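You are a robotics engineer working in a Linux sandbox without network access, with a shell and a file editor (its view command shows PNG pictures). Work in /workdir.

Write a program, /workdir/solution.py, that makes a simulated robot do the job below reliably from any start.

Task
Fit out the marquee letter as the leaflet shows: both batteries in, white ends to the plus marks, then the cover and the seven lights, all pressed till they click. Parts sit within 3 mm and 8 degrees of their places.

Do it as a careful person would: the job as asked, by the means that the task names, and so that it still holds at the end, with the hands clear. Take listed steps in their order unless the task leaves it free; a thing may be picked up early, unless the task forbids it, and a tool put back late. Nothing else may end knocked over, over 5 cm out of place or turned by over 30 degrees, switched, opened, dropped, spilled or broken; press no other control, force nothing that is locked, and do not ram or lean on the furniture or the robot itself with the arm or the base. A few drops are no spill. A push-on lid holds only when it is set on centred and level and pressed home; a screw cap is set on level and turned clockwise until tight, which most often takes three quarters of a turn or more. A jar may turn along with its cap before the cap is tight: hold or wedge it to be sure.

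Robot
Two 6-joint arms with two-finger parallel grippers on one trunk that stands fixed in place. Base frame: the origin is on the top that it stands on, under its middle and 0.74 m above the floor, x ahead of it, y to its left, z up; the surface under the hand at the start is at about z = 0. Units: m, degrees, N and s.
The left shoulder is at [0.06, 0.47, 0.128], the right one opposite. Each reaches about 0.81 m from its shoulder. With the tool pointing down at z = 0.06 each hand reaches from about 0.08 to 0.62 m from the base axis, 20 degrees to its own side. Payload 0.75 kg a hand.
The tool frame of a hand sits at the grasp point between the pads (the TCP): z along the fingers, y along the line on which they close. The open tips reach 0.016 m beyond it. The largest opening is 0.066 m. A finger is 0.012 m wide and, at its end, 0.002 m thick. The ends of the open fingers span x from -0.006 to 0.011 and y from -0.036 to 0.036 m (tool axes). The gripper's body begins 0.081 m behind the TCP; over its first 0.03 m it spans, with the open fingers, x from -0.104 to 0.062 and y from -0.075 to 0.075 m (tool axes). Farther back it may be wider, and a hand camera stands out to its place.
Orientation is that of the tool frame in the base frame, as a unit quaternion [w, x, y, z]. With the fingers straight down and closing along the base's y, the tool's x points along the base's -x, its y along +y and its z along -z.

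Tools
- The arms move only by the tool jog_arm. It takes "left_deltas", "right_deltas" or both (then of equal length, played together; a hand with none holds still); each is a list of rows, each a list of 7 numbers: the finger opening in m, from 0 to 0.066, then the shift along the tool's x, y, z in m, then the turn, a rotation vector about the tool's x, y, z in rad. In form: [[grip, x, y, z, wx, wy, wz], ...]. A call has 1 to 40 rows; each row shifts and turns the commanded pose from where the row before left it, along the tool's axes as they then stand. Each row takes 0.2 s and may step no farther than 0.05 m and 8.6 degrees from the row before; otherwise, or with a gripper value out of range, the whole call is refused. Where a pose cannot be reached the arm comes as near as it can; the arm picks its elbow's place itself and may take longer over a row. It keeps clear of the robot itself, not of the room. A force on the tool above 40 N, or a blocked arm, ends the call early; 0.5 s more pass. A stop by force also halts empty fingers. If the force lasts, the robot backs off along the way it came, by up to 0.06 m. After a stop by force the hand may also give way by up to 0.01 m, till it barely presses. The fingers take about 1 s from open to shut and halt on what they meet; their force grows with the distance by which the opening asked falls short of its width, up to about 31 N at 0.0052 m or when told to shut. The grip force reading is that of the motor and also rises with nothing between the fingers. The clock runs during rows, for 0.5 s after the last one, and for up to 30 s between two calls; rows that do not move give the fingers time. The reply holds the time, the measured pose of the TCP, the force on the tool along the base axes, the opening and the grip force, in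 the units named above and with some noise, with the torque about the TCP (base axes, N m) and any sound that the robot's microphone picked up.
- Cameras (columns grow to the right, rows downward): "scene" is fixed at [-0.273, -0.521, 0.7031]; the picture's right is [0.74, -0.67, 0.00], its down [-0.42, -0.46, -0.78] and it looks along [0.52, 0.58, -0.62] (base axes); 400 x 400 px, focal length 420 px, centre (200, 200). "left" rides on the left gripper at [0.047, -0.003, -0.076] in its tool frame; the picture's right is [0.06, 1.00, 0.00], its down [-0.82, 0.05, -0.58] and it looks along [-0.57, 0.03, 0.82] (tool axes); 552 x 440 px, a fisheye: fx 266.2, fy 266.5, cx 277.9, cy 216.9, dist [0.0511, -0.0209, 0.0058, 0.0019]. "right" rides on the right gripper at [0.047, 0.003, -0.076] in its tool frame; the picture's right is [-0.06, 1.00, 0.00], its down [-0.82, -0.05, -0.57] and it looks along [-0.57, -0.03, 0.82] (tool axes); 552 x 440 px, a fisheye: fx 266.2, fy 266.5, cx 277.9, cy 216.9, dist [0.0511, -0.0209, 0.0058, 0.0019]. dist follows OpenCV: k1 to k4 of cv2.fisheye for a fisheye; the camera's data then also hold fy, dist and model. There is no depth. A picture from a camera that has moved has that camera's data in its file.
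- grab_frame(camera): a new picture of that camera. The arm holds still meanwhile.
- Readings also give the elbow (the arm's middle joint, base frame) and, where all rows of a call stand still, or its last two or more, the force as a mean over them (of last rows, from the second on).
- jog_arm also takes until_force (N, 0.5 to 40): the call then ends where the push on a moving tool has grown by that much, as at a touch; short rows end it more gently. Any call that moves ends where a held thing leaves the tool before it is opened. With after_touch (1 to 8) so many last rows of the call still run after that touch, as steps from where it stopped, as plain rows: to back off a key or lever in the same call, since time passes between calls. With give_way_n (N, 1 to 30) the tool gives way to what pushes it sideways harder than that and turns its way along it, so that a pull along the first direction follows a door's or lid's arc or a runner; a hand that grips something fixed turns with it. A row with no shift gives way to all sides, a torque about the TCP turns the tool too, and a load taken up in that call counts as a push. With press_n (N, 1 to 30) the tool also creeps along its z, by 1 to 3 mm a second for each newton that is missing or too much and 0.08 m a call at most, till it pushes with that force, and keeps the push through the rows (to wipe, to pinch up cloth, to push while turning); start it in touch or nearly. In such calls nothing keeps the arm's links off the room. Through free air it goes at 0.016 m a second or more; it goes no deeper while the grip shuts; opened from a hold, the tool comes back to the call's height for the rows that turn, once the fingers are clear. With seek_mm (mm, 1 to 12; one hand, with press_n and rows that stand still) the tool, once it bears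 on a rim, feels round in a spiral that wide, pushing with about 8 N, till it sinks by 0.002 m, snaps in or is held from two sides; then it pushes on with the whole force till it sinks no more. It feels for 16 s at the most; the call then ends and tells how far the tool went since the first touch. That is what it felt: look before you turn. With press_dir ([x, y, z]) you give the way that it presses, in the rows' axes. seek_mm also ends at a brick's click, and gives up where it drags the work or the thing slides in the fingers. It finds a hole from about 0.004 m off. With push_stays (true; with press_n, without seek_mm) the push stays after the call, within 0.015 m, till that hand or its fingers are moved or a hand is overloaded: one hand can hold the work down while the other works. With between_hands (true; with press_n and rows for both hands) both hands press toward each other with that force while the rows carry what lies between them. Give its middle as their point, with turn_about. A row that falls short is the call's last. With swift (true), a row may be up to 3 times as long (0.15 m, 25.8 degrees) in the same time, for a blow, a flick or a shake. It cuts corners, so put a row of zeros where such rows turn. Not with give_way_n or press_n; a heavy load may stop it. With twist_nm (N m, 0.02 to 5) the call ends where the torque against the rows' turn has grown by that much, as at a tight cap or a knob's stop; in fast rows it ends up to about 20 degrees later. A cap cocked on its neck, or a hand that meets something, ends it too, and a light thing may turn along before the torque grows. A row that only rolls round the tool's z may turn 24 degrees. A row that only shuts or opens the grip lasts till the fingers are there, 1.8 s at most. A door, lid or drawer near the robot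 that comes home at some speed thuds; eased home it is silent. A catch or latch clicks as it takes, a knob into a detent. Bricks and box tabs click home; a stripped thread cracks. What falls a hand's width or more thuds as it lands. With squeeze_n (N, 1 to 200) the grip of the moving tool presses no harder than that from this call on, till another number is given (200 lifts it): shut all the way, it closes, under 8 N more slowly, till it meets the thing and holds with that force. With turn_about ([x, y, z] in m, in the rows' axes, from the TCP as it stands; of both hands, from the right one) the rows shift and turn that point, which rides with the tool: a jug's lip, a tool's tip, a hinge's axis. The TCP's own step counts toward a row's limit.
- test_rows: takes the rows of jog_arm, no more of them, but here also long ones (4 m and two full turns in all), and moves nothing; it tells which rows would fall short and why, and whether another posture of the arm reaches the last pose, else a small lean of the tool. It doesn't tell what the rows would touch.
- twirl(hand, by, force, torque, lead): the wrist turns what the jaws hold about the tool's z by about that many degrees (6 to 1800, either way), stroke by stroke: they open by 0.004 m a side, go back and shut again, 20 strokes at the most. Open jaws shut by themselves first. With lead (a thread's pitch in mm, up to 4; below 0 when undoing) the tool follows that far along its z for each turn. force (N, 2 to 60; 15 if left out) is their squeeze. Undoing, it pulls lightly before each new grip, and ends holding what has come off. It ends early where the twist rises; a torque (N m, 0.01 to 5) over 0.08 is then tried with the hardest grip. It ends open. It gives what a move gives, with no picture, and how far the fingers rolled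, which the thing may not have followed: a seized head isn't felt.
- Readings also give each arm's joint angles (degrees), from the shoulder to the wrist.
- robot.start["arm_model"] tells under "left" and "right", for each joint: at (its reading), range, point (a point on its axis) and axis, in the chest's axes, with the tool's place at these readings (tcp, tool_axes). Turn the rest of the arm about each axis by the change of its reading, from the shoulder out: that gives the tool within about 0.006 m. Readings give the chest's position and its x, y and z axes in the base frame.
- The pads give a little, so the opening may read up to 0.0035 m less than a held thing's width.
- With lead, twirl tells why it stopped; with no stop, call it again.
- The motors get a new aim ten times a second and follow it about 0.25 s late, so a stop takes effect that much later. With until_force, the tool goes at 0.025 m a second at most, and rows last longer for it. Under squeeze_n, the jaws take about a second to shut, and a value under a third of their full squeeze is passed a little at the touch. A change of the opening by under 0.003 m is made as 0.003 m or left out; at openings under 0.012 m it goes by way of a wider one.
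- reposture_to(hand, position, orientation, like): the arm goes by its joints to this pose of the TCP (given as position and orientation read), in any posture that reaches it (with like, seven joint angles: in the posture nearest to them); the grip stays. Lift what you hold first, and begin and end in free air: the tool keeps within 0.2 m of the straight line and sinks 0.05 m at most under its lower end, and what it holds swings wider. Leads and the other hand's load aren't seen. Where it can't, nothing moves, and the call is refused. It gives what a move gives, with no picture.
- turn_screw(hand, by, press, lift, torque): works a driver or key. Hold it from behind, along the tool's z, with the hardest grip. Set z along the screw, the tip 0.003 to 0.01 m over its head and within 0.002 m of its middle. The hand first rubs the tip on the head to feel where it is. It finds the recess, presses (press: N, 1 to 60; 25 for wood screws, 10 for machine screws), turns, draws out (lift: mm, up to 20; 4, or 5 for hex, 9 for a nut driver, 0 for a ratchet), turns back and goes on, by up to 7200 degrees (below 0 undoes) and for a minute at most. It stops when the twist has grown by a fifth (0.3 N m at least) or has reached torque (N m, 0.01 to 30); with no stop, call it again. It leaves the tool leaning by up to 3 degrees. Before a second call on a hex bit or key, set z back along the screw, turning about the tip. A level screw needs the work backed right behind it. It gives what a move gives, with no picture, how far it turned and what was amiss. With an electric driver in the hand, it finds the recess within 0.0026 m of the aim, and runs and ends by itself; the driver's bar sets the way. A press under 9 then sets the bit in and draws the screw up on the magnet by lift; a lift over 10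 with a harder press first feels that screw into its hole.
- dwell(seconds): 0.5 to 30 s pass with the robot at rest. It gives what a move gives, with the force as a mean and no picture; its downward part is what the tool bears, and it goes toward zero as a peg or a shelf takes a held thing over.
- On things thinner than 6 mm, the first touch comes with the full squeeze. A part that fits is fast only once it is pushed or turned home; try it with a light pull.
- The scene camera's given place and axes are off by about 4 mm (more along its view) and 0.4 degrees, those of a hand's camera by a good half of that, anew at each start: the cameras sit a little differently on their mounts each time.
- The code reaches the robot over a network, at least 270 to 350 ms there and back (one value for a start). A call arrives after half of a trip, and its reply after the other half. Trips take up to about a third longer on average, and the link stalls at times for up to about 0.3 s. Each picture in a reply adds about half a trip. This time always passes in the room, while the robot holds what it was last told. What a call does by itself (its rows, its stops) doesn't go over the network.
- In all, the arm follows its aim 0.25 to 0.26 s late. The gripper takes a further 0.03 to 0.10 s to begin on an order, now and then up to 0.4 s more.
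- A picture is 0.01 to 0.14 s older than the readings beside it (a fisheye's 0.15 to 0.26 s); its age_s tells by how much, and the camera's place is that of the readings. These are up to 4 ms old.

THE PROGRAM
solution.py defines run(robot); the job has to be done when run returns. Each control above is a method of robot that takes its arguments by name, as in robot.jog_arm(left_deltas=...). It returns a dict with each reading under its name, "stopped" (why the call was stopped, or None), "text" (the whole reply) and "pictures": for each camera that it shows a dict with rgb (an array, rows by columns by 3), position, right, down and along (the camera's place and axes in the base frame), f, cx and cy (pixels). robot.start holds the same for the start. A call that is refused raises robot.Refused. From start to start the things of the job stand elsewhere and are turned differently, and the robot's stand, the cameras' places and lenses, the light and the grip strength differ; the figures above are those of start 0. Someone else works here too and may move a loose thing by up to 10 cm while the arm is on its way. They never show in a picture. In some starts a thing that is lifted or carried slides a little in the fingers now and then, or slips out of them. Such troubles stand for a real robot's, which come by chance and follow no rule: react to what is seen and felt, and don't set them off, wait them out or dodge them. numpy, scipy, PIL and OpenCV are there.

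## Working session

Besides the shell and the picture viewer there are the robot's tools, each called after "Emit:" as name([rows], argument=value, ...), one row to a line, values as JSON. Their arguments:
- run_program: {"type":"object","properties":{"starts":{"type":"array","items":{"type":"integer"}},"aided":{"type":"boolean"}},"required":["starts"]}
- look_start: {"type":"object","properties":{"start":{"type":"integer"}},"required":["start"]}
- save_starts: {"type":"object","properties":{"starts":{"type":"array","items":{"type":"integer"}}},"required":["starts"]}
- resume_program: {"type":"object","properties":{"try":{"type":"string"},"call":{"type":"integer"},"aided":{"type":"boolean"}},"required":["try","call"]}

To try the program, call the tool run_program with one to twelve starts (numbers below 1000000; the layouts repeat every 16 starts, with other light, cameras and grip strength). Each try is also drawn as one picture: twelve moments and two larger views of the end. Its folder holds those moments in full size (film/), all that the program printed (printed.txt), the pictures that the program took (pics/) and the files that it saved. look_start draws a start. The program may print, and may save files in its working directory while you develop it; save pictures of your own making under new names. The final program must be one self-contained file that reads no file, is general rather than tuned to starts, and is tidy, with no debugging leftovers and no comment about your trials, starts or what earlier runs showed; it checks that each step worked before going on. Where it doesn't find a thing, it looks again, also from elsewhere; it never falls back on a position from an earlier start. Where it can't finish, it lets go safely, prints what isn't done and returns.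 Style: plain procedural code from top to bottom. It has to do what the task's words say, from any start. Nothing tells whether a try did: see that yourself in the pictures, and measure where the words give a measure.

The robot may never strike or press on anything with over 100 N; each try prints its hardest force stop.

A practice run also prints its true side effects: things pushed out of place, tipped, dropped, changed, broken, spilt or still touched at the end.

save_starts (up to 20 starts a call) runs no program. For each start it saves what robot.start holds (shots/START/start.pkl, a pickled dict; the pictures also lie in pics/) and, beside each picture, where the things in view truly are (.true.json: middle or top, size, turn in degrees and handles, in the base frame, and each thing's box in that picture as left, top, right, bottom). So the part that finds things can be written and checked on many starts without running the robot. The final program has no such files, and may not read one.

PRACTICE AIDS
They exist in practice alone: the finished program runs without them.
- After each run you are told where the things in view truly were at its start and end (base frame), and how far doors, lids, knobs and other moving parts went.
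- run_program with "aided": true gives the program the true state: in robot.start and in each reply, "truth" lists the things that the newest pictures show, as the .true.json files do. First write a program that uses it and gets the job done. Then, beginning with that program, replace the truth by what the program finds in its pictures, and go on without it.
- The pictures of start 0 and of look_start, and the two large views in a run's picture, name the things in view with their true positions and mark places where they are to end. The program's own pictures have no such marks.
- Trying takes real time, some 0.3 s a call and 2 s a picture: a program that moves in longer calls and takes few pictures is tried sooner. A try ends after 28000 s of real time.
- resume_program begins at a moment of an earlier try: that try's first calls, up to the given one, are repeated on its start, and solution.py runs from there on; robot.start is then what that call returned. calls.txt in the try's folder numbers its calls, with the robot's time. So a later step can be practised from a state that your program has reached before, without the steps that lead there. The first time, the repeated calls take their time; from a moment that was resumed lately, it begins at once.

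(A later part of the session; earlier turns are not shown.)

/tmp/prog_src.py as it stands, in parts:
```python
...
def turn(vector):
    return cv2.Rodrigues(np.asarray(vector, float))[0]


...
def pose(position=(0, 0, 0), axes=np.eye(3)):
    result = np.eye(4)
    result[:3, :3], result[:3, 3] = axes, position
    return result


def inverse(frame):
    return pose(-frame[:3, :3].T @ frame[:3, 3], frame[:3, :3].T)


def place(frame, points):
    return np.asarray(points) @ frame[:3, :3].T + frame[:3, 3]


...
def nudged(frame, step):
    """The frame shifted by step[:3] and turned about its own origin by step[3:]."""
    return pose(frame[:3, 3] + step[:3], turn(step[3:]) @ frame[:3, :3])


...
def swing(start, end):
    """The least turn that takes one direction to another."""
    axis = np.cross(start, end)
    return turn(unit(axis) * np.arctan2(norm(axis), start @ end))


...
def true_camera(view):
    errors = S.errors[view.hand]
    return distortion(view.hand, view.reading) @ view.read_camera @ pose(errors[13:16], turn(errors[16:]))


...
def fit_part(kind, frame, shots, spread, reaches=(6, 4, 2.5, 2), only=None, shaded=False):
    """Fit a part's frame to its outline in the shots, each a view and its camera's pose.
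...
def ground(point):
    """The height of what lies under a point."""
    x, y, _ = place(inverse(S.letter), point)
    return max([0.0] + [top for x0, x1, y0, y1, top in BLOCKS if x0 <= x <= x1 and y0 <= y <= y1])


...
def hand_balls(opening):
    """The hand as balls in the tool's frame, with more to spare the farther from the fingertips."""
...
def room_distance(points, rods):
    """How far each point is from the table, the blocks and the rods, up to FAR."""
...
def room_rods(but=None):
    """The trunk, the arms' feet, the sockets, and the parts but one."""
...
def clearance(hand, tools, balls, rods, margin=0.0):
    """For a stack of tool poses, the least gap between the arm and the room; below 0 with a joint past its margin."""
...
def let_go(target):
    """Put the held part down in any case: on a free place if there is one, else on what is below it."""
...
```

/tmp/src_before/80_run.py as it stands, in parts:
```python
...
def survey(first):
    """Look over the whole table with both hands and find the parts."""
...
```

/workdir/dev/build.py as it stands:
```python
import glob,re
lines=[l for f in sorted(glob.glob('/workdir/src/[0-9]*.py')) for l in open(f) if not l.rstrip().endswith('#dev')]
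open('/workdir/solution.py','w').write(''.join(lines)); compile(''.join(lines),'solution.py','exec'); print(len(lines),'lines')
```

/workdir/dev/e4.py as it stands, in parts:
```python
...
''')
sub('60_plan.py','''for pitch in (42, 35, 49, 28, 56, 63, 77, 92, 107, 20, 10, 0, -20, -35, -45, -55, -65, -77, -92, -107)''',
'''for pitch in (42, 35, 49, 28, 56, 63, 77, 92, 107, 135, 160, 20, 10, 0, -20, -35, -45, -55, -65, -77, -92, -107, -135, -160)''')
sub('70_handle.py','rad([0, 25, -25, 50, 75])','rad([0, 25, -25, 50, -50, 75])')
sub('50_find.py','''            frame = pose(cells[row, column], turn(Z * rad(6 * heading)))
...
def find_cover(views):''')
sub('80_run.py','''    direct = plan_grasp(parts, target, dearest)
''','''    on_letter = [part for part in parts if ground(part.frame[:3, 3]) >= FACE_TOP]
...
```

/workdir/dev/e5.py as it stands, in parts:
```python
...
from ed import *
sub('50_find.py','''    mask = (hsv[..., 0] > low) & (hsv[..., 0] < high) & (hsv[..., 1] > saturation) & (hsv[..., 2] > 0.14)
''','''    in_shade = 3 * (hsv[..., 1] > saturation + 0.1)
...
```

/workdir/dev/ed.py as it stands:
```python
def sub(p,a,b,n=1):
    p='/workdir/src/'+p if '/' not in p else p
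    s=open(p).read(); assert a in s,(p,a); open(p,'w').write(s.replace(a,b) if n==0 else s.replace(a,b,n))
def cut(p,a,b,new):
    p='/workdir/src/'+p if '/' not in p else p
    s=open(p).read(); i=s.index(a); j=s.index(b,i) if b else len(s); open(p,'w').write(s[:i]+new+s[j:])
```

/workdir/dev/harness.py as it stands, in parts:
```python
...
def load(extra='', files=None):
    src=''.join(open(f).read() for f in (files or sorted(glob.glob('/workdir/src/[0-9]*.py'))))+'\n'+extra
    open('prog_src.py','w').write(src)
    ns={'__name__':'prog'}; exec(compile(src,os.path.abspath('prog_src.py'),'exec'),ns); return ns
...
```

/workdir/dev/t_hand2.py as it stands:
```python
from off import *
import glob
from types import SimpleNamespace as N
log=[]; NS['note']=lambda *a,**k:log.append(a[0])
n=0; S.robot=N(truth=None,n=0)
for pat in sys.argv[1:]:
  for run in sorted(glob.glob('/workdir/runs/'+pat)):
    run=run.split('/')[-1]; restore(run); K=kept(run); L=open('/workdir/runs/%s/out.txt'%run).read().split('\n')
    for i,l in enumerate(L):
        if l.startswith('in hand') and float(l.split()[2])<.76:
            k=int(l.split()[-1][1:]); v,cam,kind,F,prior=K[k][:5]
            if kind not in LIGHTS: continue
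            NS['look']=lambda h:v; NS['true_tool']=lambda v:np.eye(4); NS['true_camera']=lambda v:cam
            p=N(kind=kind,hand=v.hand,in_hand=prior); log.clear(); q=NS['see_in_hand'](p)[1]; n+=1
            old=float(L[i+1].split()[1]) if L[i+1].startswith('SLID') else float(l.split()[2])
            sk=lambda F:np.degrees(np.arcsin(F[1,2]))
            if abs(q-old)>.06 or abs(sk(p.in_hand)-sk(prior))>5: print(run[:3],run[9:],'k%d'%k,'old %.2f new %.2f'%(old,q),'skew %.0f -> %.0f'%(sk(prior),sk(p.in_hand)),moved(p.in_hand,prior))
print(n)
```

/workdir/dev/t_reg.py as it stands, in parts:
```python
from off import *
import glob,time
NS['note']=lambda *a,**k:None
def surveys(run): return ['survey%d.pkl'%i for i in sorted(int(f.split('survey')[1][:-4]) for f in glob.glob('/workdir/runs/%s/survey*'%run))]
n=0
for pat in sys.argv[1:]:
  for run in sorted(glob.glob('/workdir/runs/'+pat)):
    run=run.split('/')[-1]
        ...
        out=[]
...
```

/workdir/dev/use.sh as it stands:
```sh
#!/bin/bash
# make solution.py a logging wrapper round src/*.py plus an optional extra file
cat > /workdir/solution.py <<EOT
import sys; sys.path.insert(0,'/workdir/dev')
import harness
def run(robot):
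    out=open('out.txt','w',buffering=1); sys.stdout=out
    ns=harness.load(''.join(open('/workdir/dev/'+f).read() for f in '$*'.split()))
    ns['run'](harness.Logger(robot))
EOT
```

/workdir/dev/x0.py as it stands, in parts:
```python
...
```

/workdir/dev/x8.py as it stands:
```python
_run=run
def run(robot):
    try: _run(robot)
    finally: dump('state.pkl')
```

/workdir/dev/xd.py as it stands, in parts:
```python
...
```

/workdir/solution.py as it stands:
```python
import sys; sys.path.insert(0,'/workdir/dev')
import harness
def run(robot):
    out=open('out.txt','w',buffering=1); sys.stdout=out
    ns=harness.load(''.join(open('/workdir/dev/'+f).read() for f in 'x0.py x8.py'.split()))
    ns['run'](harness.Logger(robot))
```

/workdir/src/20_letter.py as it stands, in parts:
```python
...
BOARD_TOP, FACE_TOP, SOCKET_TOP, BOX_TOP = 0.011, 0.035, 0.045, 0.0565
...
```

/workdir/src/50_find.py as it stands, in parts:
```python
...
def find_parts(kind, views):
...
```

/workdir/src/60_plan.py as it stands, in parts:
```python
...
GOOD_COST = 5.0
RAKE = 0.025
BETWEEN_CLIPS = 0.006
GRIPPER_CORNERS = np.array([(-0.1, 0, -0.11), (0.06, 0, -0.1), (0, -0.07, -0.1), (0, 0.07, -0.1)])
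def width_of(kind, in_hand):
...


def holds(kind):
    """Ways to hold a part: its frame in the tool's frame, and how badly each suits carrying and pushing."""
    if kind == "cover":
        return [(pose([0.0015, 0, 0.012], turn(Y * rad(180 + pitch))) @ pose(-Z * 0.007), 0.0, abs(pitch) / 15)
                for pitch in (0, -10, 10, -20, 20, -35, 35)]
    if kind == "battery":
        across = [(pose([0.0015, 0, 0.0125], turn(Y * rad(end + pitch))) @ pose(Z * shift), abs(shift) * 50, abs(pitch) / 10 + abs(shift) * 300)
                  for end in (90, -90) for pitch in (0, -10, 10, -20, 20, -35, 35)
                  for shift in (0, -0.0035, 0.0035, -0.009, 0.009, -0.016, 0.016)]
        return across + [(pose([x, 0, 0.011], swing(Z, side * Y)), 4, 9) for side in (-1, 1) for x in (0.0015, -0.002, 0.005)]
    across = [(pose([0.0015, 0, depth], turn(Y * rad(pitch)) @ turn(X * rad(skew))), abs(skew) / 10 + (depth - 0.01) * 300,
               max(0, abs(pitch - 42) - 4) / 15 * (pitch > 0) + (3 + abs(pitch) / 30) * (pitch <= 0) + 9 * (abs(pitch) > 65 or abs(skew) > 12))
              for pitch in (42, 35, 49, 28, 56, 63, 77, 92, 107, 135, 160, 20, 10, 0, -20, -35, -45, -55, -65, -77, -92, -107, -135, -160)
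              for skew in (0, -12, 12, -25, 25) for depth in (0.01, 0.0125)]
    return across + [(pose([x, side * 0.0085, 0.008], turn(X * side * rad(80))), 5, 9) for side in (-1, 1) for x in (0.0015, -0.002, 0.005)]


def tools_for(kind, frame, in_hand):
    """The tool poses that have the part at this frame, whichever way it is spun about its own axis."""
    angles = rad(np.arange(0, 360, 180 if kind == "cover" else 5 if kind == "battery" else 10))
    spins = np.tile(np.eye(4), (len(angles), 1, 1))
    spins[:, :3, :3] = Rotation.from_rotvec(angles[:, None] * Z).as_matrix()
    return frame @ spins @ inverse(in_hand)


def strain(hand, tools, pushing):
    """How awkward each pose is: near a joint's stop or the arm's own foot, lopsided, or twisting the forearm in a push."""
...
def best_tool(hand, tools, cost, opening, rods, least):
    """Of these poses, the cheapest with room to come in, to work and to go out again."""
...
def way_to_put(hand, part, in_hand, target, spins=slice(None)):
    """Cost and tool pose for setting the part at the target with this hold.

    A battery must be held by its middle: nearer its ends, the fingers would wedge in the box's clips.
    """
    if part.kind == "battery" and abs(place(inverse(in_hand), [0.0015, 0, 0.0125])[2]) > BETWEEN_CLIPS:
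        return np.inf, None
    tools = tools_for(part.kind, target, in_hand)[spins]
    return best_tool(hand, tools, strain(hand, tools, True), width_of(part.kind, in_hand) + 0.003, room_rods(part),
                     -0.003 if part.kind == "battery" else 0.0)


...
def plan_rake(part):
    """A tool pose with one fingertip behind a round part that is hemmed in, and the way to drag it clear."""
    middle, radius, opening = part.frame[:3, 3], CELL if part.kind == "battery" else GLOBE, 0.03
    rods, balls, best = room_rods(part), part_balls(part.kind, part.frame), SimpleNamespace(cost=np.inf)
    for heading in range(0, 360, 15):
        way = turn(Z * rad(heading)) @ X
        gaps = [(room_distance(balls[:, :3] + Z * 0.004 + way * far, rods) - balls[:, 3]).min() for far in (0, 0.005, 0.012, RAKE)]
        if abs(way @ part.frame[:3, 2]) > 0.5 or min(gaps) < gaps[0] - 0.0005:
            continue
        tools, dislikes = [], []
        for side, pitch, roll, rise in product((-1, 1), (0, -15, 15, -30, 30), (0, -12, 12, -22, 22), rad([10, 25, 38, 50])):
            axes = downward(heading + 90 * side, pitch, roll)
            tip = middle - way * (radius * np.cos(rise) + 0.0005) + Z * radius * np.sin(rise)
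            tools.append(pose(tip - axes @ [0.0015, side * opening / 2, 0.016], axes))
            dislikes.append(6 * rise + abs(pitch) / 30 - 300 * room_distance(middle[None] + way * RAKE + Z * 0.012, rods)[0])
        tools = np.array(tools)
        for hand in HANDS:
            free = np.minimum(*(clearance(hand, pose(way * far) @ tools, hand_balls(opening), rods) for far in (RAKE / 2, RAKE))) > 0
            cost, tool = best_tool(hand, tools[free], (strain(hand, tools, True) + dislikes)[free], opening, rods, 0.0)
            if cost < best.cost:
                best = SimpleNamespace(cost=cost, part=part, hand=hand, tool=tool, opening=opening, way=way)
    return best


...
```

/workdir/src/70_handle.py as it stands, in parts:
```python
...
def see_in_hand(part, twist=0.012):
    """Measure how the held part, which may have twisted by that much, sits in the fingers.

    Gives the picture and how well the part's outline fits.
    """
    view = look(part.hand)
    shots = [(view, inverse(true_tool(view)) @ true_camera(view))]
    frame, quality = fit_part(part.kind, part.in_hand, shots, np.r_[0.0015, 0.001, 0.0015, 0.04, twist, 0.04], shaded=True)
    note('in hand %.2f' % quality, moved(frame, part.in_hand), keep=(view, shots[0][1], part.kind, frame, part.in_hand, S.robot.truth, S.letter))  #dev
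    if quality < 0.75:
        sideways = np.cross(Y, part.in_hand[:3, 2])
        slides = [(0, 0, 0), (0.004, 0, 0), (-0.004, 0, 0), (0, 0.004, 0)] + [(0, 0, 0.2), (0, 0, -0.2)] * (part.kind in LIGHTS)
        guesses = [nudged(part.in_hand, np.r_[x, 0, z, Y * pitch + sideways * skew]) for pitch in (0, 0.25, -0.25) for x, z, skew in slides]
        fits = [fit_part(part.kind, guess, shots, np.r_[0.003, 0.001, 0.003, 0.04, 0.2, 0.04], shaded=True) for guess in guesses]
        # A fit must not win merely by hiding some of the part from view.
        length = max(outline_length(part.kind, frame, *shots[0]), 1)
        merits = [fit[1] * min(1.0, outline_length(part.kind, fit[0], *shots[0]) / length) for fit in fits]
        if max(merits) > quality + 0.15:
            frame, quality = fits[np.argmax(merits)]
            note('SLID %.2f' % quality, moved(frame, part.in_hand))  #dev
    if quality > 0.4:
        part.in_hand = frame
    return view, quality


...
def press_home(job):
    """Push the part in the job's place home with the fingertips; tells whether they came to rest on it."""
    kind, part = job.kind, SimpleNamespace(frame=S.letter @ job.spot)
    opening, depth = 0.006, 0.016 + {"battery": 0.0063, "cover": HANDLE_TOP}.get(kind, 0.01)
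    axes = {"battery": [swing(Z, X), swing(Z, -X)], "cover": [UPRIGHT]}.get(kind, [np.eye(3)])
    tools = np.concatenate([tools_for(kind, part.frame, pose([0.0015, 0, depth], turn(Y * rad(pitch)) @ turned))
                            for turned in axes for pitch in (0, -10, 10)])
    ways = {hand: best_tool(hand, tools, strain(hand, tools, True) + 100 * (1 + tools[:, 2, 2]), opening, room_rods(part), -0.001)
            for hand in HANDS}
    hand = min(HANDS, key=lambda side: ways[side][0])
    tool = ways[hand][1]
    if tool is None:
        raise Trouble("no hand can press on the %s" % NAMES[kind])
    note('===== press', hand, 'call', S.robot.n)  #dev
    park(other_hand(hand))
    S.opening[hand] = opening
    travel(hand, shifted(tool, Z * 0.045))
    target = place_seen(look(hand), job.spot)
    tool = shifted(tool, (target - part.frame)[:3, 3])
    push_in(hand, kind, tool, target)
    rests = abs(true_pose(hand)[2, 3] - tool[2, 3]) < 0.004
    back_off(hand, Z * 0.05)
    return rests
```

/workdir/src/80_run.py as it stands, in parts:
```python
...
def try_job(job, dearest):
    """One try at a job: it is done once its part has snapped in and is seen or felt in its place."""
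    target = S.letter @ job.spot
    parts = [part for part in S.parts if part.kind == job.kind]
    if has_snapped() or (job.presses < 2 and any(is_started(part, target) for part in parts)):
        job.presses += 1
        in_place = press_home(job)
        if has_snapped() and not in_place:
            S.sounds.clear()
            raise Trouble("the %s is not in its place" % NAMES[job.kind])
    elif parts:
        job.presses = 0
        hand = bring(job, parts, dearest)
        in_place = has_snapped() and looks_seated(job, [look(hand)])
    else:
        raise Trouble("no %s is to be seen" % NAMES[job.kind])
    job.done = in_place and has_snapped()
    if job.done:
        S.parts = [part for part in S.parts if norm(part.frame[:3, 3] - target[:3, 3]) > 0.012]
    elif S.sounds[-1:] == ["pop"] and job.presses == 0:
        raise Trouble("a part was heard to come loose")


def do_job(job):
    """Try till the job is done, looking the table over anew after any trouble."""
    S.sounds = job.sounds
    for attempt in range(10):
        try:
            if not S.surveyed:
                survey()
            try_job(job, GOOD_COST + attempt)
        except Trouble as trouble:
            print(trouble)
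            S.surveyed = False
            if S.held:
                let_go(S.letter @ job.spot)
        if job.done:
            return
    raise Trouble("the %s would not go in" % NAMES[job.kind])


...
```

View /workdir/v/a.png

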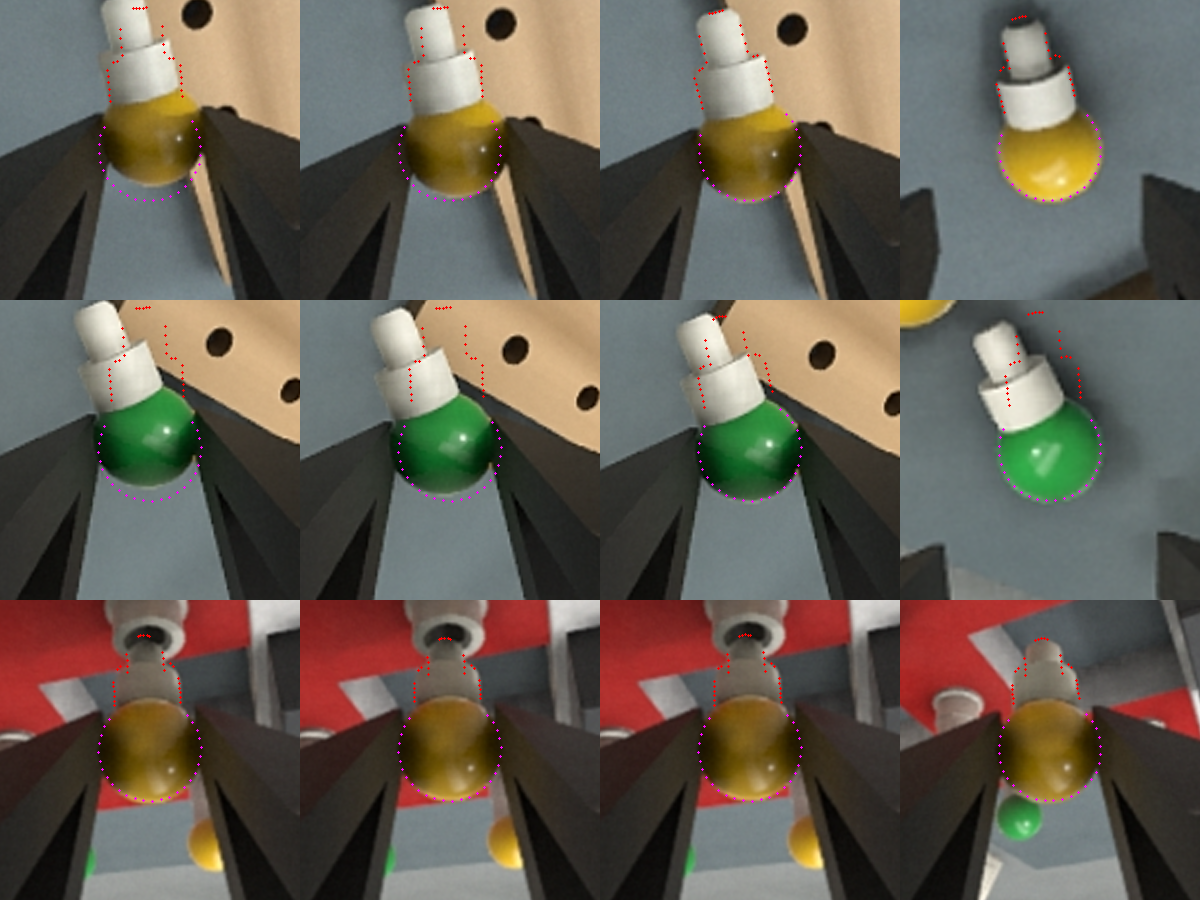

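```bash
cd /workdir && cat > dev/a.py <<'E'
from ed import *
cut('70_handle.py','        sideways = np.cross(Y','        # A fit must not win','''        sideways, skews = np.cross(Y, part.in_hand[:3, 2]), (0.2, -0.2, 0.42, -0.42) if part.kind in LIGHTS else ()
        slides = [(0, 0, 0), (0.004, 0, 0), (-0.004, 0, 0), (0, 0.004, 0)] + [(0, 0, skew) for skew in skews]
        guesses = [nudged(part.in_hand, np.r_[x, 0, z, Y * pitch + sideways * skew]) for pitch in (0, 0.25, -0.25) for x, z, skew in slides]
        fits = [fit_part(part.kind, guess, shots, np.r_[0.003, 0.001, 0.003, 0.04, 0.2, 0.04], shaded=True) for guess in guesses]
''')
E
python dev/a.py; python dev/t_hand2.py '022*' '023*' > /tmp/a.txt & python dev/t_hand2.py '031*' '032*'; wait; cat /tmp/a.txt
```

```text
031 58 k36 old 0.71 new 0.56 skew -0 -> -0 [-0.4 -0.3 1.3 | 0.1 -0.1 -0.2]
032 105 k21 old 0.42 new 0.77 skew 0 -> -20 [2.2 -0.4 1.8 | 4.2 2.4 -19.8]
032 98 k18 old 0.33 new 0.90 skew 15 -> -1 [-0.6 -0.2 -1.5 | 10.5 0.8 -12.0]
032 98 k19 old 0.36 new 0.92 skew 15 -> -1 [-0.3 -0.2 -1.8 | 9.2 -1.6 -12.9]
032 98 k20 old 0.36 new 0.87 skew 15 -> -1 [-0.5 -0.3 -1.6 | 10.5 -0.3 -11.7]
032 98 k21 old 0.36 new 0.95 skew 15 -> -1 [-0.3 -0.2 -1.8 | 9.2 -1.3 -13.1]
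134
022 52 k29 old 0.67 new 0.50 skew -0 -> 0 [0.6 0.1 -0.8 | -0.4 0.3 0.3]
023 57 k37 old 0.60 new 0.66 skew 0 -> -10 [2.5 1.1 1.9 | 2.0 2.4 -9.5]
023 63 k45 old 0.71 new 0.55 skew -1 -> -0 [-0.7 -0.0 0.1 | -0.4 -0.3 0.3]
98
```

```bash
cd /workdir && dev/use.sh x0.py x8.py xd.py
```

```text
(no output)
```

Emit:
run_program(starts=[67,107,108,109,110], aided=true)

```text
start 67: the program ran to its end; ended at 1669 s after 834 calls; force stops 0; side effects: none; picture: runs/033_start67/film.png
truly, at the start (base frame, m): purple battery middle [0.16, 0.246, 0.018], turned -112.0 degrees; purple battery middle [0.215, 0.218, 0.018], turned -157.0 degrees; battery cover middle [0.36, 0.192, 0.021], turned 158.0 degrees; yellow globe light middle [0.205, -0.187, 0.02], turned -139.0 degrees; yellow globe light middle [0.344, -0.223, 0.02], turned -107.0 degrees; yellow globe light middle [0.201, -0.227, 0.02], turned -17.0 degrees; yellow globe light middle [0.132, -0.256, 0.009], turned -168.0 degrees; green globe light middle [0.277, -0.287, 0.02], turned -66.0 degrees; green globe light middle [0.279, -0.235, 0.032], turned -90.0 degrees; blue globe light middle [0.278, -0.122, 0.02], turned 34.0 degrees; red marquee letter middle [0.292, 0.0, 0.034], turned -90.0 degrees; marquee work board middle [0.293, 0.0, 0.012], turned -90.0 degrees; marquee leaflet middle [0.556, 0.073, 0.133], turned -89.0 degrees
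truly, at the end (base frame, m): battery cover middle [0.21, -0.001, 0.06], turned 90.0 degrees; yellow globe light middle [0.267, -0.053, 0.055], turned -75.0 degrees; yellow globe light middle [0.387, -0.054, 0.055], turned -94.0 degrees; yellow globe light middle [0.386, 0.052, 0.055], turned -114.0 degrees; yellow globe light middle [0.267, 0.052, 0.055], turned -155.0 degrees; green globe light middle [0.326, 0.052, 0.055], turned -78.0 degrees; green globe light middle [0.326, -0.054, 0.055], turned 25.0 degrees; blue globe light middle [0.326, -0.001, 0.056], turned -174.0 degrees

start 107: the program ran to its end; ended at 1634 s after 818 calls; force stops 0; side effects: none; picture: runs/033_start107/film.png
truly, at the start (base frame, m): purple battery middle [0.173, 0.185, 0.022], turned -90.0 degrees; purple battery middle [0.233, 0.211, 0.018], turned -50.0 degrees; battery cover middle [0.331, 0.174, 0.021], turned 66.0 degrees; yellow globe light middle [0.121, -0.15, 0.02], turned 135.0 degrees; yellow globe light middle [0.273, -0.153, 0.02], turned -69.0 degrees; yellow globe light middle [0.132, -0.217, 0.02], turned -178.0 degrees; yellow globe light middle [0.19, -0.353, 0.009], turned -79.0 degrees; green globe light middle [0.302, -0.237, 0.02], turned -88.0 degrees; green globe light middle [0.294, -0.354, 0.009], turned 53.0 degrees; blue globe light middle [0.328, -0.127, 0.02], turned 68.0 degrees; marquee work board middle [0.243, 0.0, 0.012], turned -90.0 degrees; red marquee letter middle [0.242, 0.0, 0.034], turned -90.0 degrees
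truly, at the end (base frame, m): battery cover middle [0.16, 0.0, 0.06], turned -90.0 degrees; yellow globe light middle [0.335, -0.054, 0.056], turned -66.0 degrees; yellow globe light middle [0.217, 0.053, 0.056], turned -96.0 degrees; yellow globe light middle [0.336, 0.052, 0.056], turned -94.0 degrees; yellow globe light middle [0.216, -0.053, 0.055], turned -155.0 degrees; green globe light middle [0.276, -0.053, 0.055], turned -87.0 degrees; green globe light middle [0.276, 0.053, 0.055], turned 84.0 degrees; blue globe light middle [0.276, 0.0, 0.055], turned -166.0 degrees

start 108: the program ran to its end; ended at 1805 s after 820 calls; force stops 0; side effects: none; picture: runs/033_start108/film.png
truly, at the start (base frame, m): purple battery middle [0.139, 0.218, 0.018], turned -10.0 degrees; purple battery middle [0.088, -0.089, 0.007], turned 62.0 degrees; battery cover middle [0.331, 0.153, 0.021], turned 89.0 degrees; yellow globe light middle [0.283, -0.278, 0.02], turned -60.0 degrees; yellow globe light middle [0.314, -0.126, 0.02], turned -2.0 degrees; yellow globe light middle [0.07, -0.188, 0.009], turned 125.0 degrees; yellow globe light middle [0.11, -0.269, 0.019], turned -138.0 degrees; green globe light middle [0.227, -0.294, 0.02], turned -80.0 degrees; green globe light middle [0.186, -0.123, 0.02], turned 28.0 degrees; blue globe light middle [0.287, -0.222, 0.02], turned -58.0 degrees; marquee leaflet middle [0.523, 0.054, 0.133], turned -88.0 degrees; red marquee letter middle [0.242, 0.0, 0.034], turned -90.0 degrees; marquee work board middle [0.243, 0.0, 0.012], turned -90.0 degrees
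truly, at the end (base frame, m): battery cover middle [0.16, -0.001, 0.06], turned 90.0 degrees; yellow globe light middle [0.216, 0.053, 0.055], turned -147.0 degrees; yellow globe light middle [0.336, -0.053, 0.055], turned -163.0 degrees; yellow globe light middle [0.419, -0.051, 0.014], turned 40.0 degrees; yellow globe light middle [0.336, 0.053, 0.055], turned -106.0 degrees; green globe light middle [0.276, 0.052, 0.056], turned -90.0 degrees; green globe light middle [0.276, -0.053, 0.056], turned -165.0 degrees; blue globe light middle [0.276, 0.0, 0.055], turned -107.0 degrees

start 109: the program ran to its end; ended at 1989 s after 1003 calls; force stops 0; side effects: none; picture: runs/033_start109/film.png
truly, at the start (base frame, m): purple battery middle [0.169, 0.28, 0.018], turned -27.0 degrees; purple battery middle [0.218, 0.235, 0.022], turned -90.0 degrees; battery cover middle [0.333, 0.234, 0.021], turned -5.0 degrees; yellow globe light middle [0.185, -0.1, 0.032], turned -90.0 degrees; yellow globe light middle [0.307, -0.095, 0.02], turned 14.0 degrees; yellow globe light middle [0.053, -0.158, 0.009], turned -78.0 degrees; yellow globe light middle [0.126, -0.225, 0.02], turned 150.0 degrees; green globe light middle [0.326, -0.187, 0.02], turned -100.0 degrees; green globe light middle [0.085, -0.1, 0.009], turned -124.0 degrees; blue globe light middle [0.344, -0.068, 0.02], turned 151.0 degrees; marquee leaflet middle [0.509, -0.022, 0.133], turned -93.0 degrees; red marquee letter middle [0.242, 0.05, 0.034], turned -90.0 degrees; marquee work board middle [0.243, 0.05, 0.012], turned -90.0 degrees
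truly, at the end (base frame, m): battery cover middle [0.16, 0.05, 0.06], turned 90.0 degrees; yellow globe light middle [0.215, 0.103, 0.055], turned -95.0 degrees; yellow globe light middle [0.336, -0.003, 0.055], turned -105.0 degrees; yellow globe light middle [0.335, 0.103, 0.055], turned 65.0 degrees; yellow globe light middle [0.216, -0.003, 0.055], turned -110.0 degrees; green globe light middle [0.276, -0.003, 0.055], turned -77.0 degrees; green globe light middle [0.276, 0.103, 0.055], turned -72.0 degrees; blue globe light middle [0.276, 0.05, 0.055], turned -155.0 degrees

start 110: the program ran to its end; ended at 1443 s after 692 calls; force stops 0; side effects: none; picture: runs/033_start110/film.png
truly, at the start (base frame, m): purple battery middle [0.173, 0.235, 0.022], turned -90.0 degrees; purple battery middle [0.12, 0.282, 0.018], turned -4.0 degrees; battery cover middle [0.327, 0.255, 0.021], turned -114.0 degrees; yellow globe light middle [0.095, -0.052, 0.009], turned 160.0 degrees; yellow globe light middle [0.298, -0.119, 0.02], turned 43.0 degrees; yellow globe light middle [0.152, -0.187, 0.02], turned -157.0 degrees; yellow globe light middle [0.148, -0.284, 0.009], turned -75.0 degrees; green globe light middle [0.306, -0.168, 0.02], turned 114.0 degrees; green globe light middle [0.261, -0.198, 0.02], turned -82.0 degrees; blue globe light middle [0.257, -0.07, 0.02], turned 48.0 degrees; marquee leaflet middle [0.506, 0.072, 0.133], turned -91.0 degrees; red marquee letter middle [0.242, 0.05, 0.034], turned -90.0 degrees; marquee work board middle [0.243, 0.05, 0.012], turned -90.0 degrees
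truly, at the end (base frame, m): battery cover middle [0.16, 0.05, 0.06], turned -90.0 degrees; yellow globe light middle [0.095, -0.052, 0.009], turned 160.0 degrees; yellow globe light middle [0.289, -0.123, 0.02], turned 171.0 degrees; yellow globe light middle [0.152, -0.187, 0.02], turned -157.0 degrees; yellow globe light middle [0.148, -0.284, 0.009], turned -75.0 degrees; green globe light middle [0.389, -0.244, 0.009], turned -58.0 degrees; green globe light middle [0.276, 0.104, 0.055], turned -73.0 degrees; blue globe light middle [0.276, 0.05, 0.055], turned 149.0 degrees
```

```bash
cd /workdir && python dev/sum.py 033
```

```text
033_start107 {S10} batLDROP<the battery slipped out of the fingers>{S10} batR+ batL(re)DROP<the battery slipped out of the fingers>{S9} batLDROP<the battery slipped out of the fingers>{S9} batL+ covLDROP<the cover slipped out of the fingers>{S8} covLDROP<the cover slipped out of the fingers>{S8} covLDROP<the cover slipped out of the fingers>{S8} covR+ bluRDROP<the blue light slipped out of the fingers>{S7} bluR(re)~ bluR+ greR+ greR+ yelR+ yelR+ yelR+ yelR(re)~<the yellow light did not stay where it was laid>{S1} yelR+<all parts are fitted> 
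033_start108 {S10} batLDROP<the battery slipped out of the fingers>{S10} batL+ batR~+ covL+ bluR+ greR~+ greR(re)(approach 5 1.2 0.1 2.7 a0.5)DROP<the green light slipped out of the fingers>{S5} greR+ yelR+ yelR+ yelRDROP<the yellow light slipped out of the fingers>{S2} yelLDROP<the yellow light slipped out of the fingers>{S2} yelR+<no yellow light can be reached>{S1}<no yellow light can be reached>{S1}<no yellow light can be reached>{S1}<no yellow light can be reached>{S1}<no yellow light can be reached>{S1}<no yellow light can be reached>{S0}<no yellow light is to be seen>{S1}<no yellow light can be reached>{S1}<no yellow light can be reached>{S0}<no yellow light is to be seen><the yellow light would not go in><not fitted: yellow light> 
033_start109 {S10} batLDROP<the battery slipped out of the fingers>{S10} batL(re) batLDROP<the battery slipped out of the fingers>{S10} batL+ batLDROP<the battery slipped out of the fingers>{S9} batL+ covLDROP<the cover slipped out of the fingers>{S8} covLDROP<the cover slipped out of the fingers>{S7}<no cover is to be seen>{S8} covL(approach 5 -0.7 -1.7 8.2 a0.6)<the fingers did not get round the cover>{S7}<no cover is to be seen>{S8} covLDROP<the cover slipped out of the fingers>{S8} covL<the cover is not where it was seen>{S8} covL<the cover is not where it was seen>{S7}<no cover is to be seen>{S8} covR+ bluR(re) bluR+ greR+ greR(re) greR+ yelRDROP<the yellow light slipped out of the fingers>{S4} yelR+ yelR+ yelR+ yelR+<all parts are fitted> 
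033_start110 {S10} batL+ batLDROP<the battery slipped out of the fingers>{S9} batLDROP<the battery slipped out of the fingers>{S9} batL+ covL+ bluR+ greR+ greRDROP<the green light slipped out of the fingers>{S5} greRDROP<the green light slipped out of the fingers>{S5} greR(re){call 430 stopped in row 6 (right hand): the held thing }<the green light slipped out of the fingers>{S5} greRDROP<the green light slipped out of the fingers>{S5} greR(re)DROP<the green light slipped out of the fingers>{S5} greRDROP<the green light slipped out of the fingers>{S5}<no green light can be reached>{S5}<no green light can be reached>{S5}<no green light can be reached>{S5}<no green light can be reached><the green light would not go in><not fitted: green light, yellow light, yellow light, yellow light, yellow light> 
033_start67 {S10} batLDROP<the battery slipped out of the fingers>{S10} preR+ batL(re)DROP<the battery slipped out of the fingers>{S9} batL<the battery is not where it was seen>{S9} batL+ covLDROP<the cover slipped out of the fingers>{S8} covLDROP<the cover slipped out of the fingers>{S8} covLDROP<the cover slipped out of the fingers>{S8} covL+ bluR(re) bluRDROP<the blue light slipped out of the fingers>{S7} bluR(re) bluR+ greRDROP<the green light slipped out of the fingers>{S6} greR~~+ greR(re) greR+ yelR+ yelR+ yelR+ yelR(re) yelR+<all parts are fitted> 
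```

```bash
cd /workdir && python - <<'E'
import json,glob,numpy as np
seen={}
for f in glob.glob('shots/*/pics/*scene*.true.json')+glob.glob('shots/*/*scene*.true.json'):
    T=json.load(open(f)); T=T if isinstance(T,list) else T.get('things',T.get('truth'))
    d={t['name']:t for t in T}
    if 'marquee leaflet' in d and 'red marquee letter' in d:
        a,b=d['marquee leaflet'],d['red marquee letter']; seen[int(f.split('/')[1])%16]=(np.round(np.array(a['centre'])-b['centre'],3)[:2].tolist(),a['size'],a['yaw'])
for k in sorted(seen): print(k,seen[k])
E
grep -n "DROP\|!!" runs/033_start110/out.txt | sed -n 5,12p | cut -c1-170; grep -B6 "call 430" runs/033_start110/out.txt | cut -c1-140
```

```text
0 ([0.263, 0.008], [0.42, 0.193, 0.265], -89.0)
1 ([0.283, -0.084], [0.42, 0.193, 0.265], -93.0)
3 ([0.264, 0.073], [0.42, 0.193, 0.265], -89.0)
4 ([0.271, -0.001], [0.42, 0.193, 0.265], -92.0)
5 ([0.278, 0.035], [0.42, 0.193, 0.265], -86.0)
7 ([0.259, 0.053], [0.42, 0.193, 0.265], -90.0)
8 ([0.272, -0.084], [0.42, 0.193, 0.265], -94.0)
9 ([0.289, 0.045], [0.42, 0.193, 0.265], -91.0)
10 ([0.268, -0.083], [0.42, 0.193, 0.265], -87.0)
11 ([0.274, 0.06], [0.42, 0.193, 0.265], -92.0)
12 ([0.281, 0.054], [0.42, 0.193, 0.265], -88.0)
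13 ([0.267, -0.072], [0.42, 0.193, 0.265], -93.0)
14 ([0.264, 0.022], [0.42, 0.193, 0.265], -91.0)
15 ([0.262, 0.071], [0.42, 0.193, 0.265], -89.0)
82:DROP green 321 -117 87 call 336
83:  !! call 336 emulated 
91:DROP green 325 -59 96 call 386
92:  !! call 386 emulated 
101:  !! call 430 stopped in row 6 (right hand): the held thing left the tool; the commanded pose is now the measured one stopped in row 6 (right hand): the held thing le
109:DROP green 275 -19 110 call 479
110:  !! call 479 emulated 
119:DROP green 314 -152 70 call 526
===== green right cost 10.4 RELAY call 416
refit 1.00 [-0.1 0.6 -0.2 | 0.1 -0.3 1.2] k27
approach 7 0.5 -0.2 -0.1 a0.2
grip 36.1
in hand 0.88 [0.9 0.9 -1.3 | 0.3 -0.0 0.3] k28
rest 300 3.2895357665024045
  !! call 430 stopped in row 6 (right hand): the held thing left the tool; the commanded pose is now the measured one stopped in row 6 (righ
```

```bash
cd /workdir && cat > dev/a.py <<'E'
from ed import *
cut('80_run.py','    for attempt in range(10):','        if job.done:\n            return','''    for attempt in range(12):
        try:
            if S.held:
                let_go(S.letter @ job.spot)
            if not S.surveyed:
                survey()
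            try_job(job, GOOD_COST + attempt)
        except (Trouble, S.robot.Refused) as trouble:
            print(trouble)
            S.surveyed = False
''')
E
python dev/a.py; python dev/build.py; awk 'length>130{print FILENAME":"FNR": "$0}' solution.py
```

```text
1680 lines
solution.py:529:     strip = np.array([(x, y, FACE_TOP) for x in np.linspace(-0.066, -0.054, 4) for y in np.linspace(-0.084, 0.084, 40) if abs(y) > 0.044])
solution.py:895:     inside = (points[..., 0] > -0.03) & (abs(points[..., 1]) < 0.55) & (place(inverse(S.letter), points)[..., 0] < LEAFLET_FOOT + 0.015)
solution.py:1048:             rough, _ = fit_part("cover", guess @ pose(axes=turn(tilt * 0.3)), shots, np.r_[0.006, 0.006, 0.01, 0.1, 0.1, 0.2], (12, 8))
solution.py:1064:             beyond = np.maximum(abs(u * np.cos(yaw) + v * np.sin(yaw)) - PLATE[0], abs(v * np.cos(yaw) - u * np.sin(yaw)) - PLATE[1])
solution.py:1152:     S.parts = [part for kind in NAMES if any(job.kind == kind and not job.done for job in S.jobs) for part in find_parts(kind, views)]
solution.py:1178:         across = [(pose([0.0015, 0, 0.0125], turn(Y * rad(end + pitch))) @ pose(Z * shift), abs(shift) * 50, abs(pitch) / 10 + abs(shift) * 300)
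solution.py:1183:                max(0, abs(pitch - 42) - 4) / 15 * (pitch > 0) + (3 + abs(pitch) / 30) * (pitch <= 0) + 9 * (abs(pitch) > 65 or abs(skew) > 12))
solution.py:1184:               for pitch in (42, 35, 49, 28, 56, 63, 77, 92, 107, 135, 160, 20, 10, 0, -20, -35, -45, -55, -65, -77, -92, -107, -135, -160)
solution.py:1186:     return across + [(pose([x, side * 0.0085, 0.008], turn(X * side * rad(80))), 5, 9) for side in (-1, 1) for x in (0.0015, -0.002, 0.005)]
solution.py:1285:         gaps = [(room_distance(balls[:, :3] + Z * 0.004 + way * far, rods) - balls[:, 3]).min() for far in (0, 0.005, 0.012, RAKE)]
solution.py:1296:             free = np.minimum(*(clearance(hand, pose(way * far) @ tools, hand_balls(opening), rods) for far in (RAKE / 2, RAKE))) > 0
solution.py:1307:     flat = [max(ground(spot + reach * np.array([np.cos(a), np.sin(a), 0])) for a in np.arange(12) * np.pi / 6 for reach in (0.015, 0.03, 0.043))
solution.py:1331:         cost, tool = best_tool(part.hand, tools, strain(part.hand, tools, False), width_of(kind, part.in_hand) + 0.008, room_rods(part), -0.001)
solution.py:1357:         guesses = [nudged(part.in_hand, np.r_[x, 0, z, Y * pitch + sideways * skew]) for pitch in (0, 0.25, -0.25) for x, z, skew in slides]
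solution.py:1372:     frame, quality = fit_part(part.kind, part.frame, [(view, true_camera(view))], np.r_[[shift] * 3, 0.015, 0.015, yaw], shaded=True)
```

```bash
cd /workdir && cp solution.py /tmp/before.py && cat > dev/a.py <<'E'
from ed import *
sub('20_letter.py','''    strip = np.array([(x, y, FACE_TOP) for x in np.linspace(-0.066, -0.054, 4) for y in np.linspace(-0.084, 0.084, 40) if abs(y) > 0.044])''',
'''    strip = np.array([(x, y, FACE_TOP) for x in np.linspace(-0.066, -0.054, 4)
                      for y in np.linspace(-0.084, 0.084, 40) if abs(y) > 0.044])''')
sub('50_find.py','''    inside = (points[..., 0] > -0.03) & (abs(points[..., 1]) < 0.55) & (place(inverse(S.letter), points)[..., 0] < LEAFLET_FOOT + 0.015)''',
'''    inside = (points[..., 0] > -0.03) & (abs(points[..., 1]) < 0.55)
    inside &= place(inverse(S.letter), points)[..., 0] < LEAFLET_FOOT + 0.015''')
sub('50_find.py','''            rough, _ = fit_part("cover", guess @ pose(axes=turn(tilt * 0.3)), shots, np.r_[0.006, 0.006, 0.01, 0.1, 0.1, 0.2], (12, 8))''',
'''            leaning = guess @ pose(axes=turn(tilt * 0.3))
            rough, _ = fit_part("cover", leaning, shots, np.r_[0.006, 0.006, 0.01, 0.1, 0.1, 0.2], (12, 8))''')
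sub('50_find.py','''            beyond = np.maximum(abs(u * np.cos(yaw) + v * np.sin(yaw)) - PLATE[0], abs(v * np.cos(yaw) - u * np.sin(yaw)) - PLATE[1])''',
'''            along, across = u * np.cos(yaw) + v * np.sin(yaw), v * np.cos(yaw) - u * np.sin(yaw)
            beyond = np.maximum(abs(along) - PLATE[0], abs(across) - PLATE[1])''')
sub('50_find.py','''    S.parts = [part for kind in NAMES if any(job.kind == kind and not job.done for job in S.jobs) for part in find_parts(kind, views)]''',
'''    wanted = [kind for kind in NAMES if any(job.kind == kind and not job.done for job in S.jobs)]
    S.parts = [part for kind in wanted for part in find_parts(kind, views)]''')
cut('60_plan.py','def holds(kind):','def tools_for','''def holds(kind):
    """Ways to hold a part: its frame in the tool's frame, and how badly each suits carrying and pushing."""
    if kind == "cover":
        return [(pose([TIP_X, 0, 0.012], turn(Y * rad(180 + pitch))) @ pose(-Z * 0.007), 0.0, abs(pitch) / 15)
                for pitch in (0, -10, 10, -20, 20, -35, 35)]
    ways, offsets = [], (TIP_X, -0.002, 0.005)
    if kind == "battery":
        shifts = (0, -0.0035, 0.0035, -0.009, 0.009, -0.016, 0.016)
        for end, pitch, shift in product((90, -90), (0, -10, 10, -20, 20, -35, 35), shifts):
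            in_hand = pose([TIP_X, 0, 0.0125], turn(Y * rad(end + pitch))) @ pose(Z * shift)
            ways.append((in_hand, abs(shift) * 50, abs(pitch) / 10 + abs(shift) * 300))
        return ways + [(pose([x, 0, 0.011], swing(Z, side * Y)), 4, 9) for side in (-1, 1) for x in offsets]
    pitches = (42, 35, 49, 28, 56, 63, 77, 92, 107, 135, 160, 20, 10, 0, -20, -35, -45, -55, -65, -77, -92, -107, -135, -160)
    for pitch, skew, depth in product(pitches, (0, -12, 12, -25, 25), (0.01, 0.0125)):
        weak = max(0, abs(pitch - 42) - 4) / 15 if pitch > 0 else 3 + abs(pitch) / 30
        in_hand = pose([TIP_X, 0, depth], turn(Y * rad(pitch)) @ turn(X * rad(skew)))
        ways.append((in_hand, abs(skew) / 10 + (depth - 0.01) * 300, weak + 9 * (abs(pitch) > 65 or abs(skew) > 12)))
    return ways + [(pose([x, side * 0.0085, 0.008], turn(X * side * rad(80))), 5, 9) for side in (-1, 1) for x in offsets]


''')
sub('60_plan.py','RAKE = 0.025\n','TIP_X = 0.0015\nRAKE = 0.025\n')
sub('60_plan.py','[0.0015, 0, 0.0125])[2]','[TIP_X, 0, 0.0125])[2]')
sub('60_plan.py','axes @ [0.0015, side','axes @ [TIP_X, side')
sub('70_handle.py','pose([0.0015, 0, depth]','pose([TIP_X, 0, depth]')
sub('60_plan.py','''        gaps = [(room_distance(balls[:, :3] + Z * 0.004 + way * far, rods) - balls[:, 3]).min() for far in (0, 0.005, 0.012, RAKE)]''',
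'''        gaps = [(room_distance(balls[:, :3] + Z * 0.004 + way * far, rods) - balls[:, 3]).min()
                for far in (0, 0.005, 0.012, RAKE)]''')
sub('60_plan.py','''            free = np.minimum(*(clearance(hand, pose(way * far) @ tools, hand_balls(opening), rods) for far in (RAKE / 2, RAKE))) > 0''',
'''            free = np.minimum(*(clearance(hand, pose(way * far) @ tools, hand_balls(opening), rods)
                                for far in (RAKE / 2, RAKE))) > 0''')
sub('60_plan.py','''    flat = [max(ground(spot + reach * np.array([np.cos(a), np.sin(a), 0])) for a in np.arange(12) * np.pi / 6 for reach in (0.015, 0.03, 0.043))
            for spot in spots]''',
'''    around = [turn(Z * angle) @ X * reach for angle in rad(np.arange(0, 360, 30)) for reach in (0.015, 0.03, 0.043)]
    flat = [max(ground(spot + offset) for offset in around) for spot in spots]''')
sub('60_plan.py','''        cost, tool = best_tool(part.hand, tools, strain(part.hand, tools, False), width_of(kind, part.in_hand) + 0.008, room_rods(part), -0.001)''',
'''        cost, tool = best_tool(part.hand, tools, strain(part.hand, tools, False), width_of(kind, part.in_hand) + 0.008,
                               room_rods(part), -0.001)''')
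sub('70_handle.py','''Y * pitch + sideways * skew]) for pitch in (0, 0.25, -0.25) for x, z, skew in slides]''',
'''Y * pitch + sideways * skew])
                   for pitch in (0, 0.25, -0.25) for x, z, skew in slides]''')
sub('70_handle.py','''    frame, quality = fit_part(part.kind, part.frame, [(view, true_camera(view))], np.r_[[shift] * 3, 0.015, 0.015, yaw], shaded=True)''',
'''    shots = [(view, true_camera(view))]
    frame, quality = fit_part(part.kind, part.frame, shots, np.r_[[shift] * 3, 0.015, 0.015, yaw], shaded=True)''')
E
python dev/a.py && python dev/build.py && python - <<'E'
import numpy as np
A={};B={}
exec(open('/tmp/before.py').read(),A); exec(open('/workdir/solution.py').read(),B)
for k in ('cover','battery','blue'):
    a,b=A['holds'](k),B['holds'](k); print(k,len(a)==len(b) and all(np.allclose(x[0],y[0]) and np.isclose(x[1],y[1]) and np.isclose(x[2],y[2]) for x,y in zip(a,b)))
E
python dev/lint.py | grep -v "undefined set() unread set()"; python dev/t_reg.py '032_start10[0-2]'; grep -n "#" solution.py | grep -v "# ----" | cut -c1-150; grep -c "note\|truth" solution.py
```

```text
1694 lines
cover True
battery True
blue True
unused ['run']
cover_outline undefined set() unread {'kind'} shadows set()
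S set() longest 130
6 surveys
129:# Each arm has 19 errors: the shift and tilt of its foot, the zero of each joint, the sag of
130:# shoulder and elbow, and the shift and turn of its camera on the mount.
428:# A finger's sections: place along the tool's z, extent along x, thickness.
432:# In the letter's frame: origin on the table under its middle, x from the battery box to the H's top.
539:# A light's frame is at the globe's middle with z along the stem, a battery's at its middle with z to
540:# the white end, the cover's at the middle of the plate's top with z up and x along the handle.
673:# Blocks in the letter's frame: x from, x to, y from, y to, top.
1372:        # A fit must not win merely by hiding some of the part from view.
1531:        # From a little to the side, the cover hides the box, which is as dark as itself.
0
```

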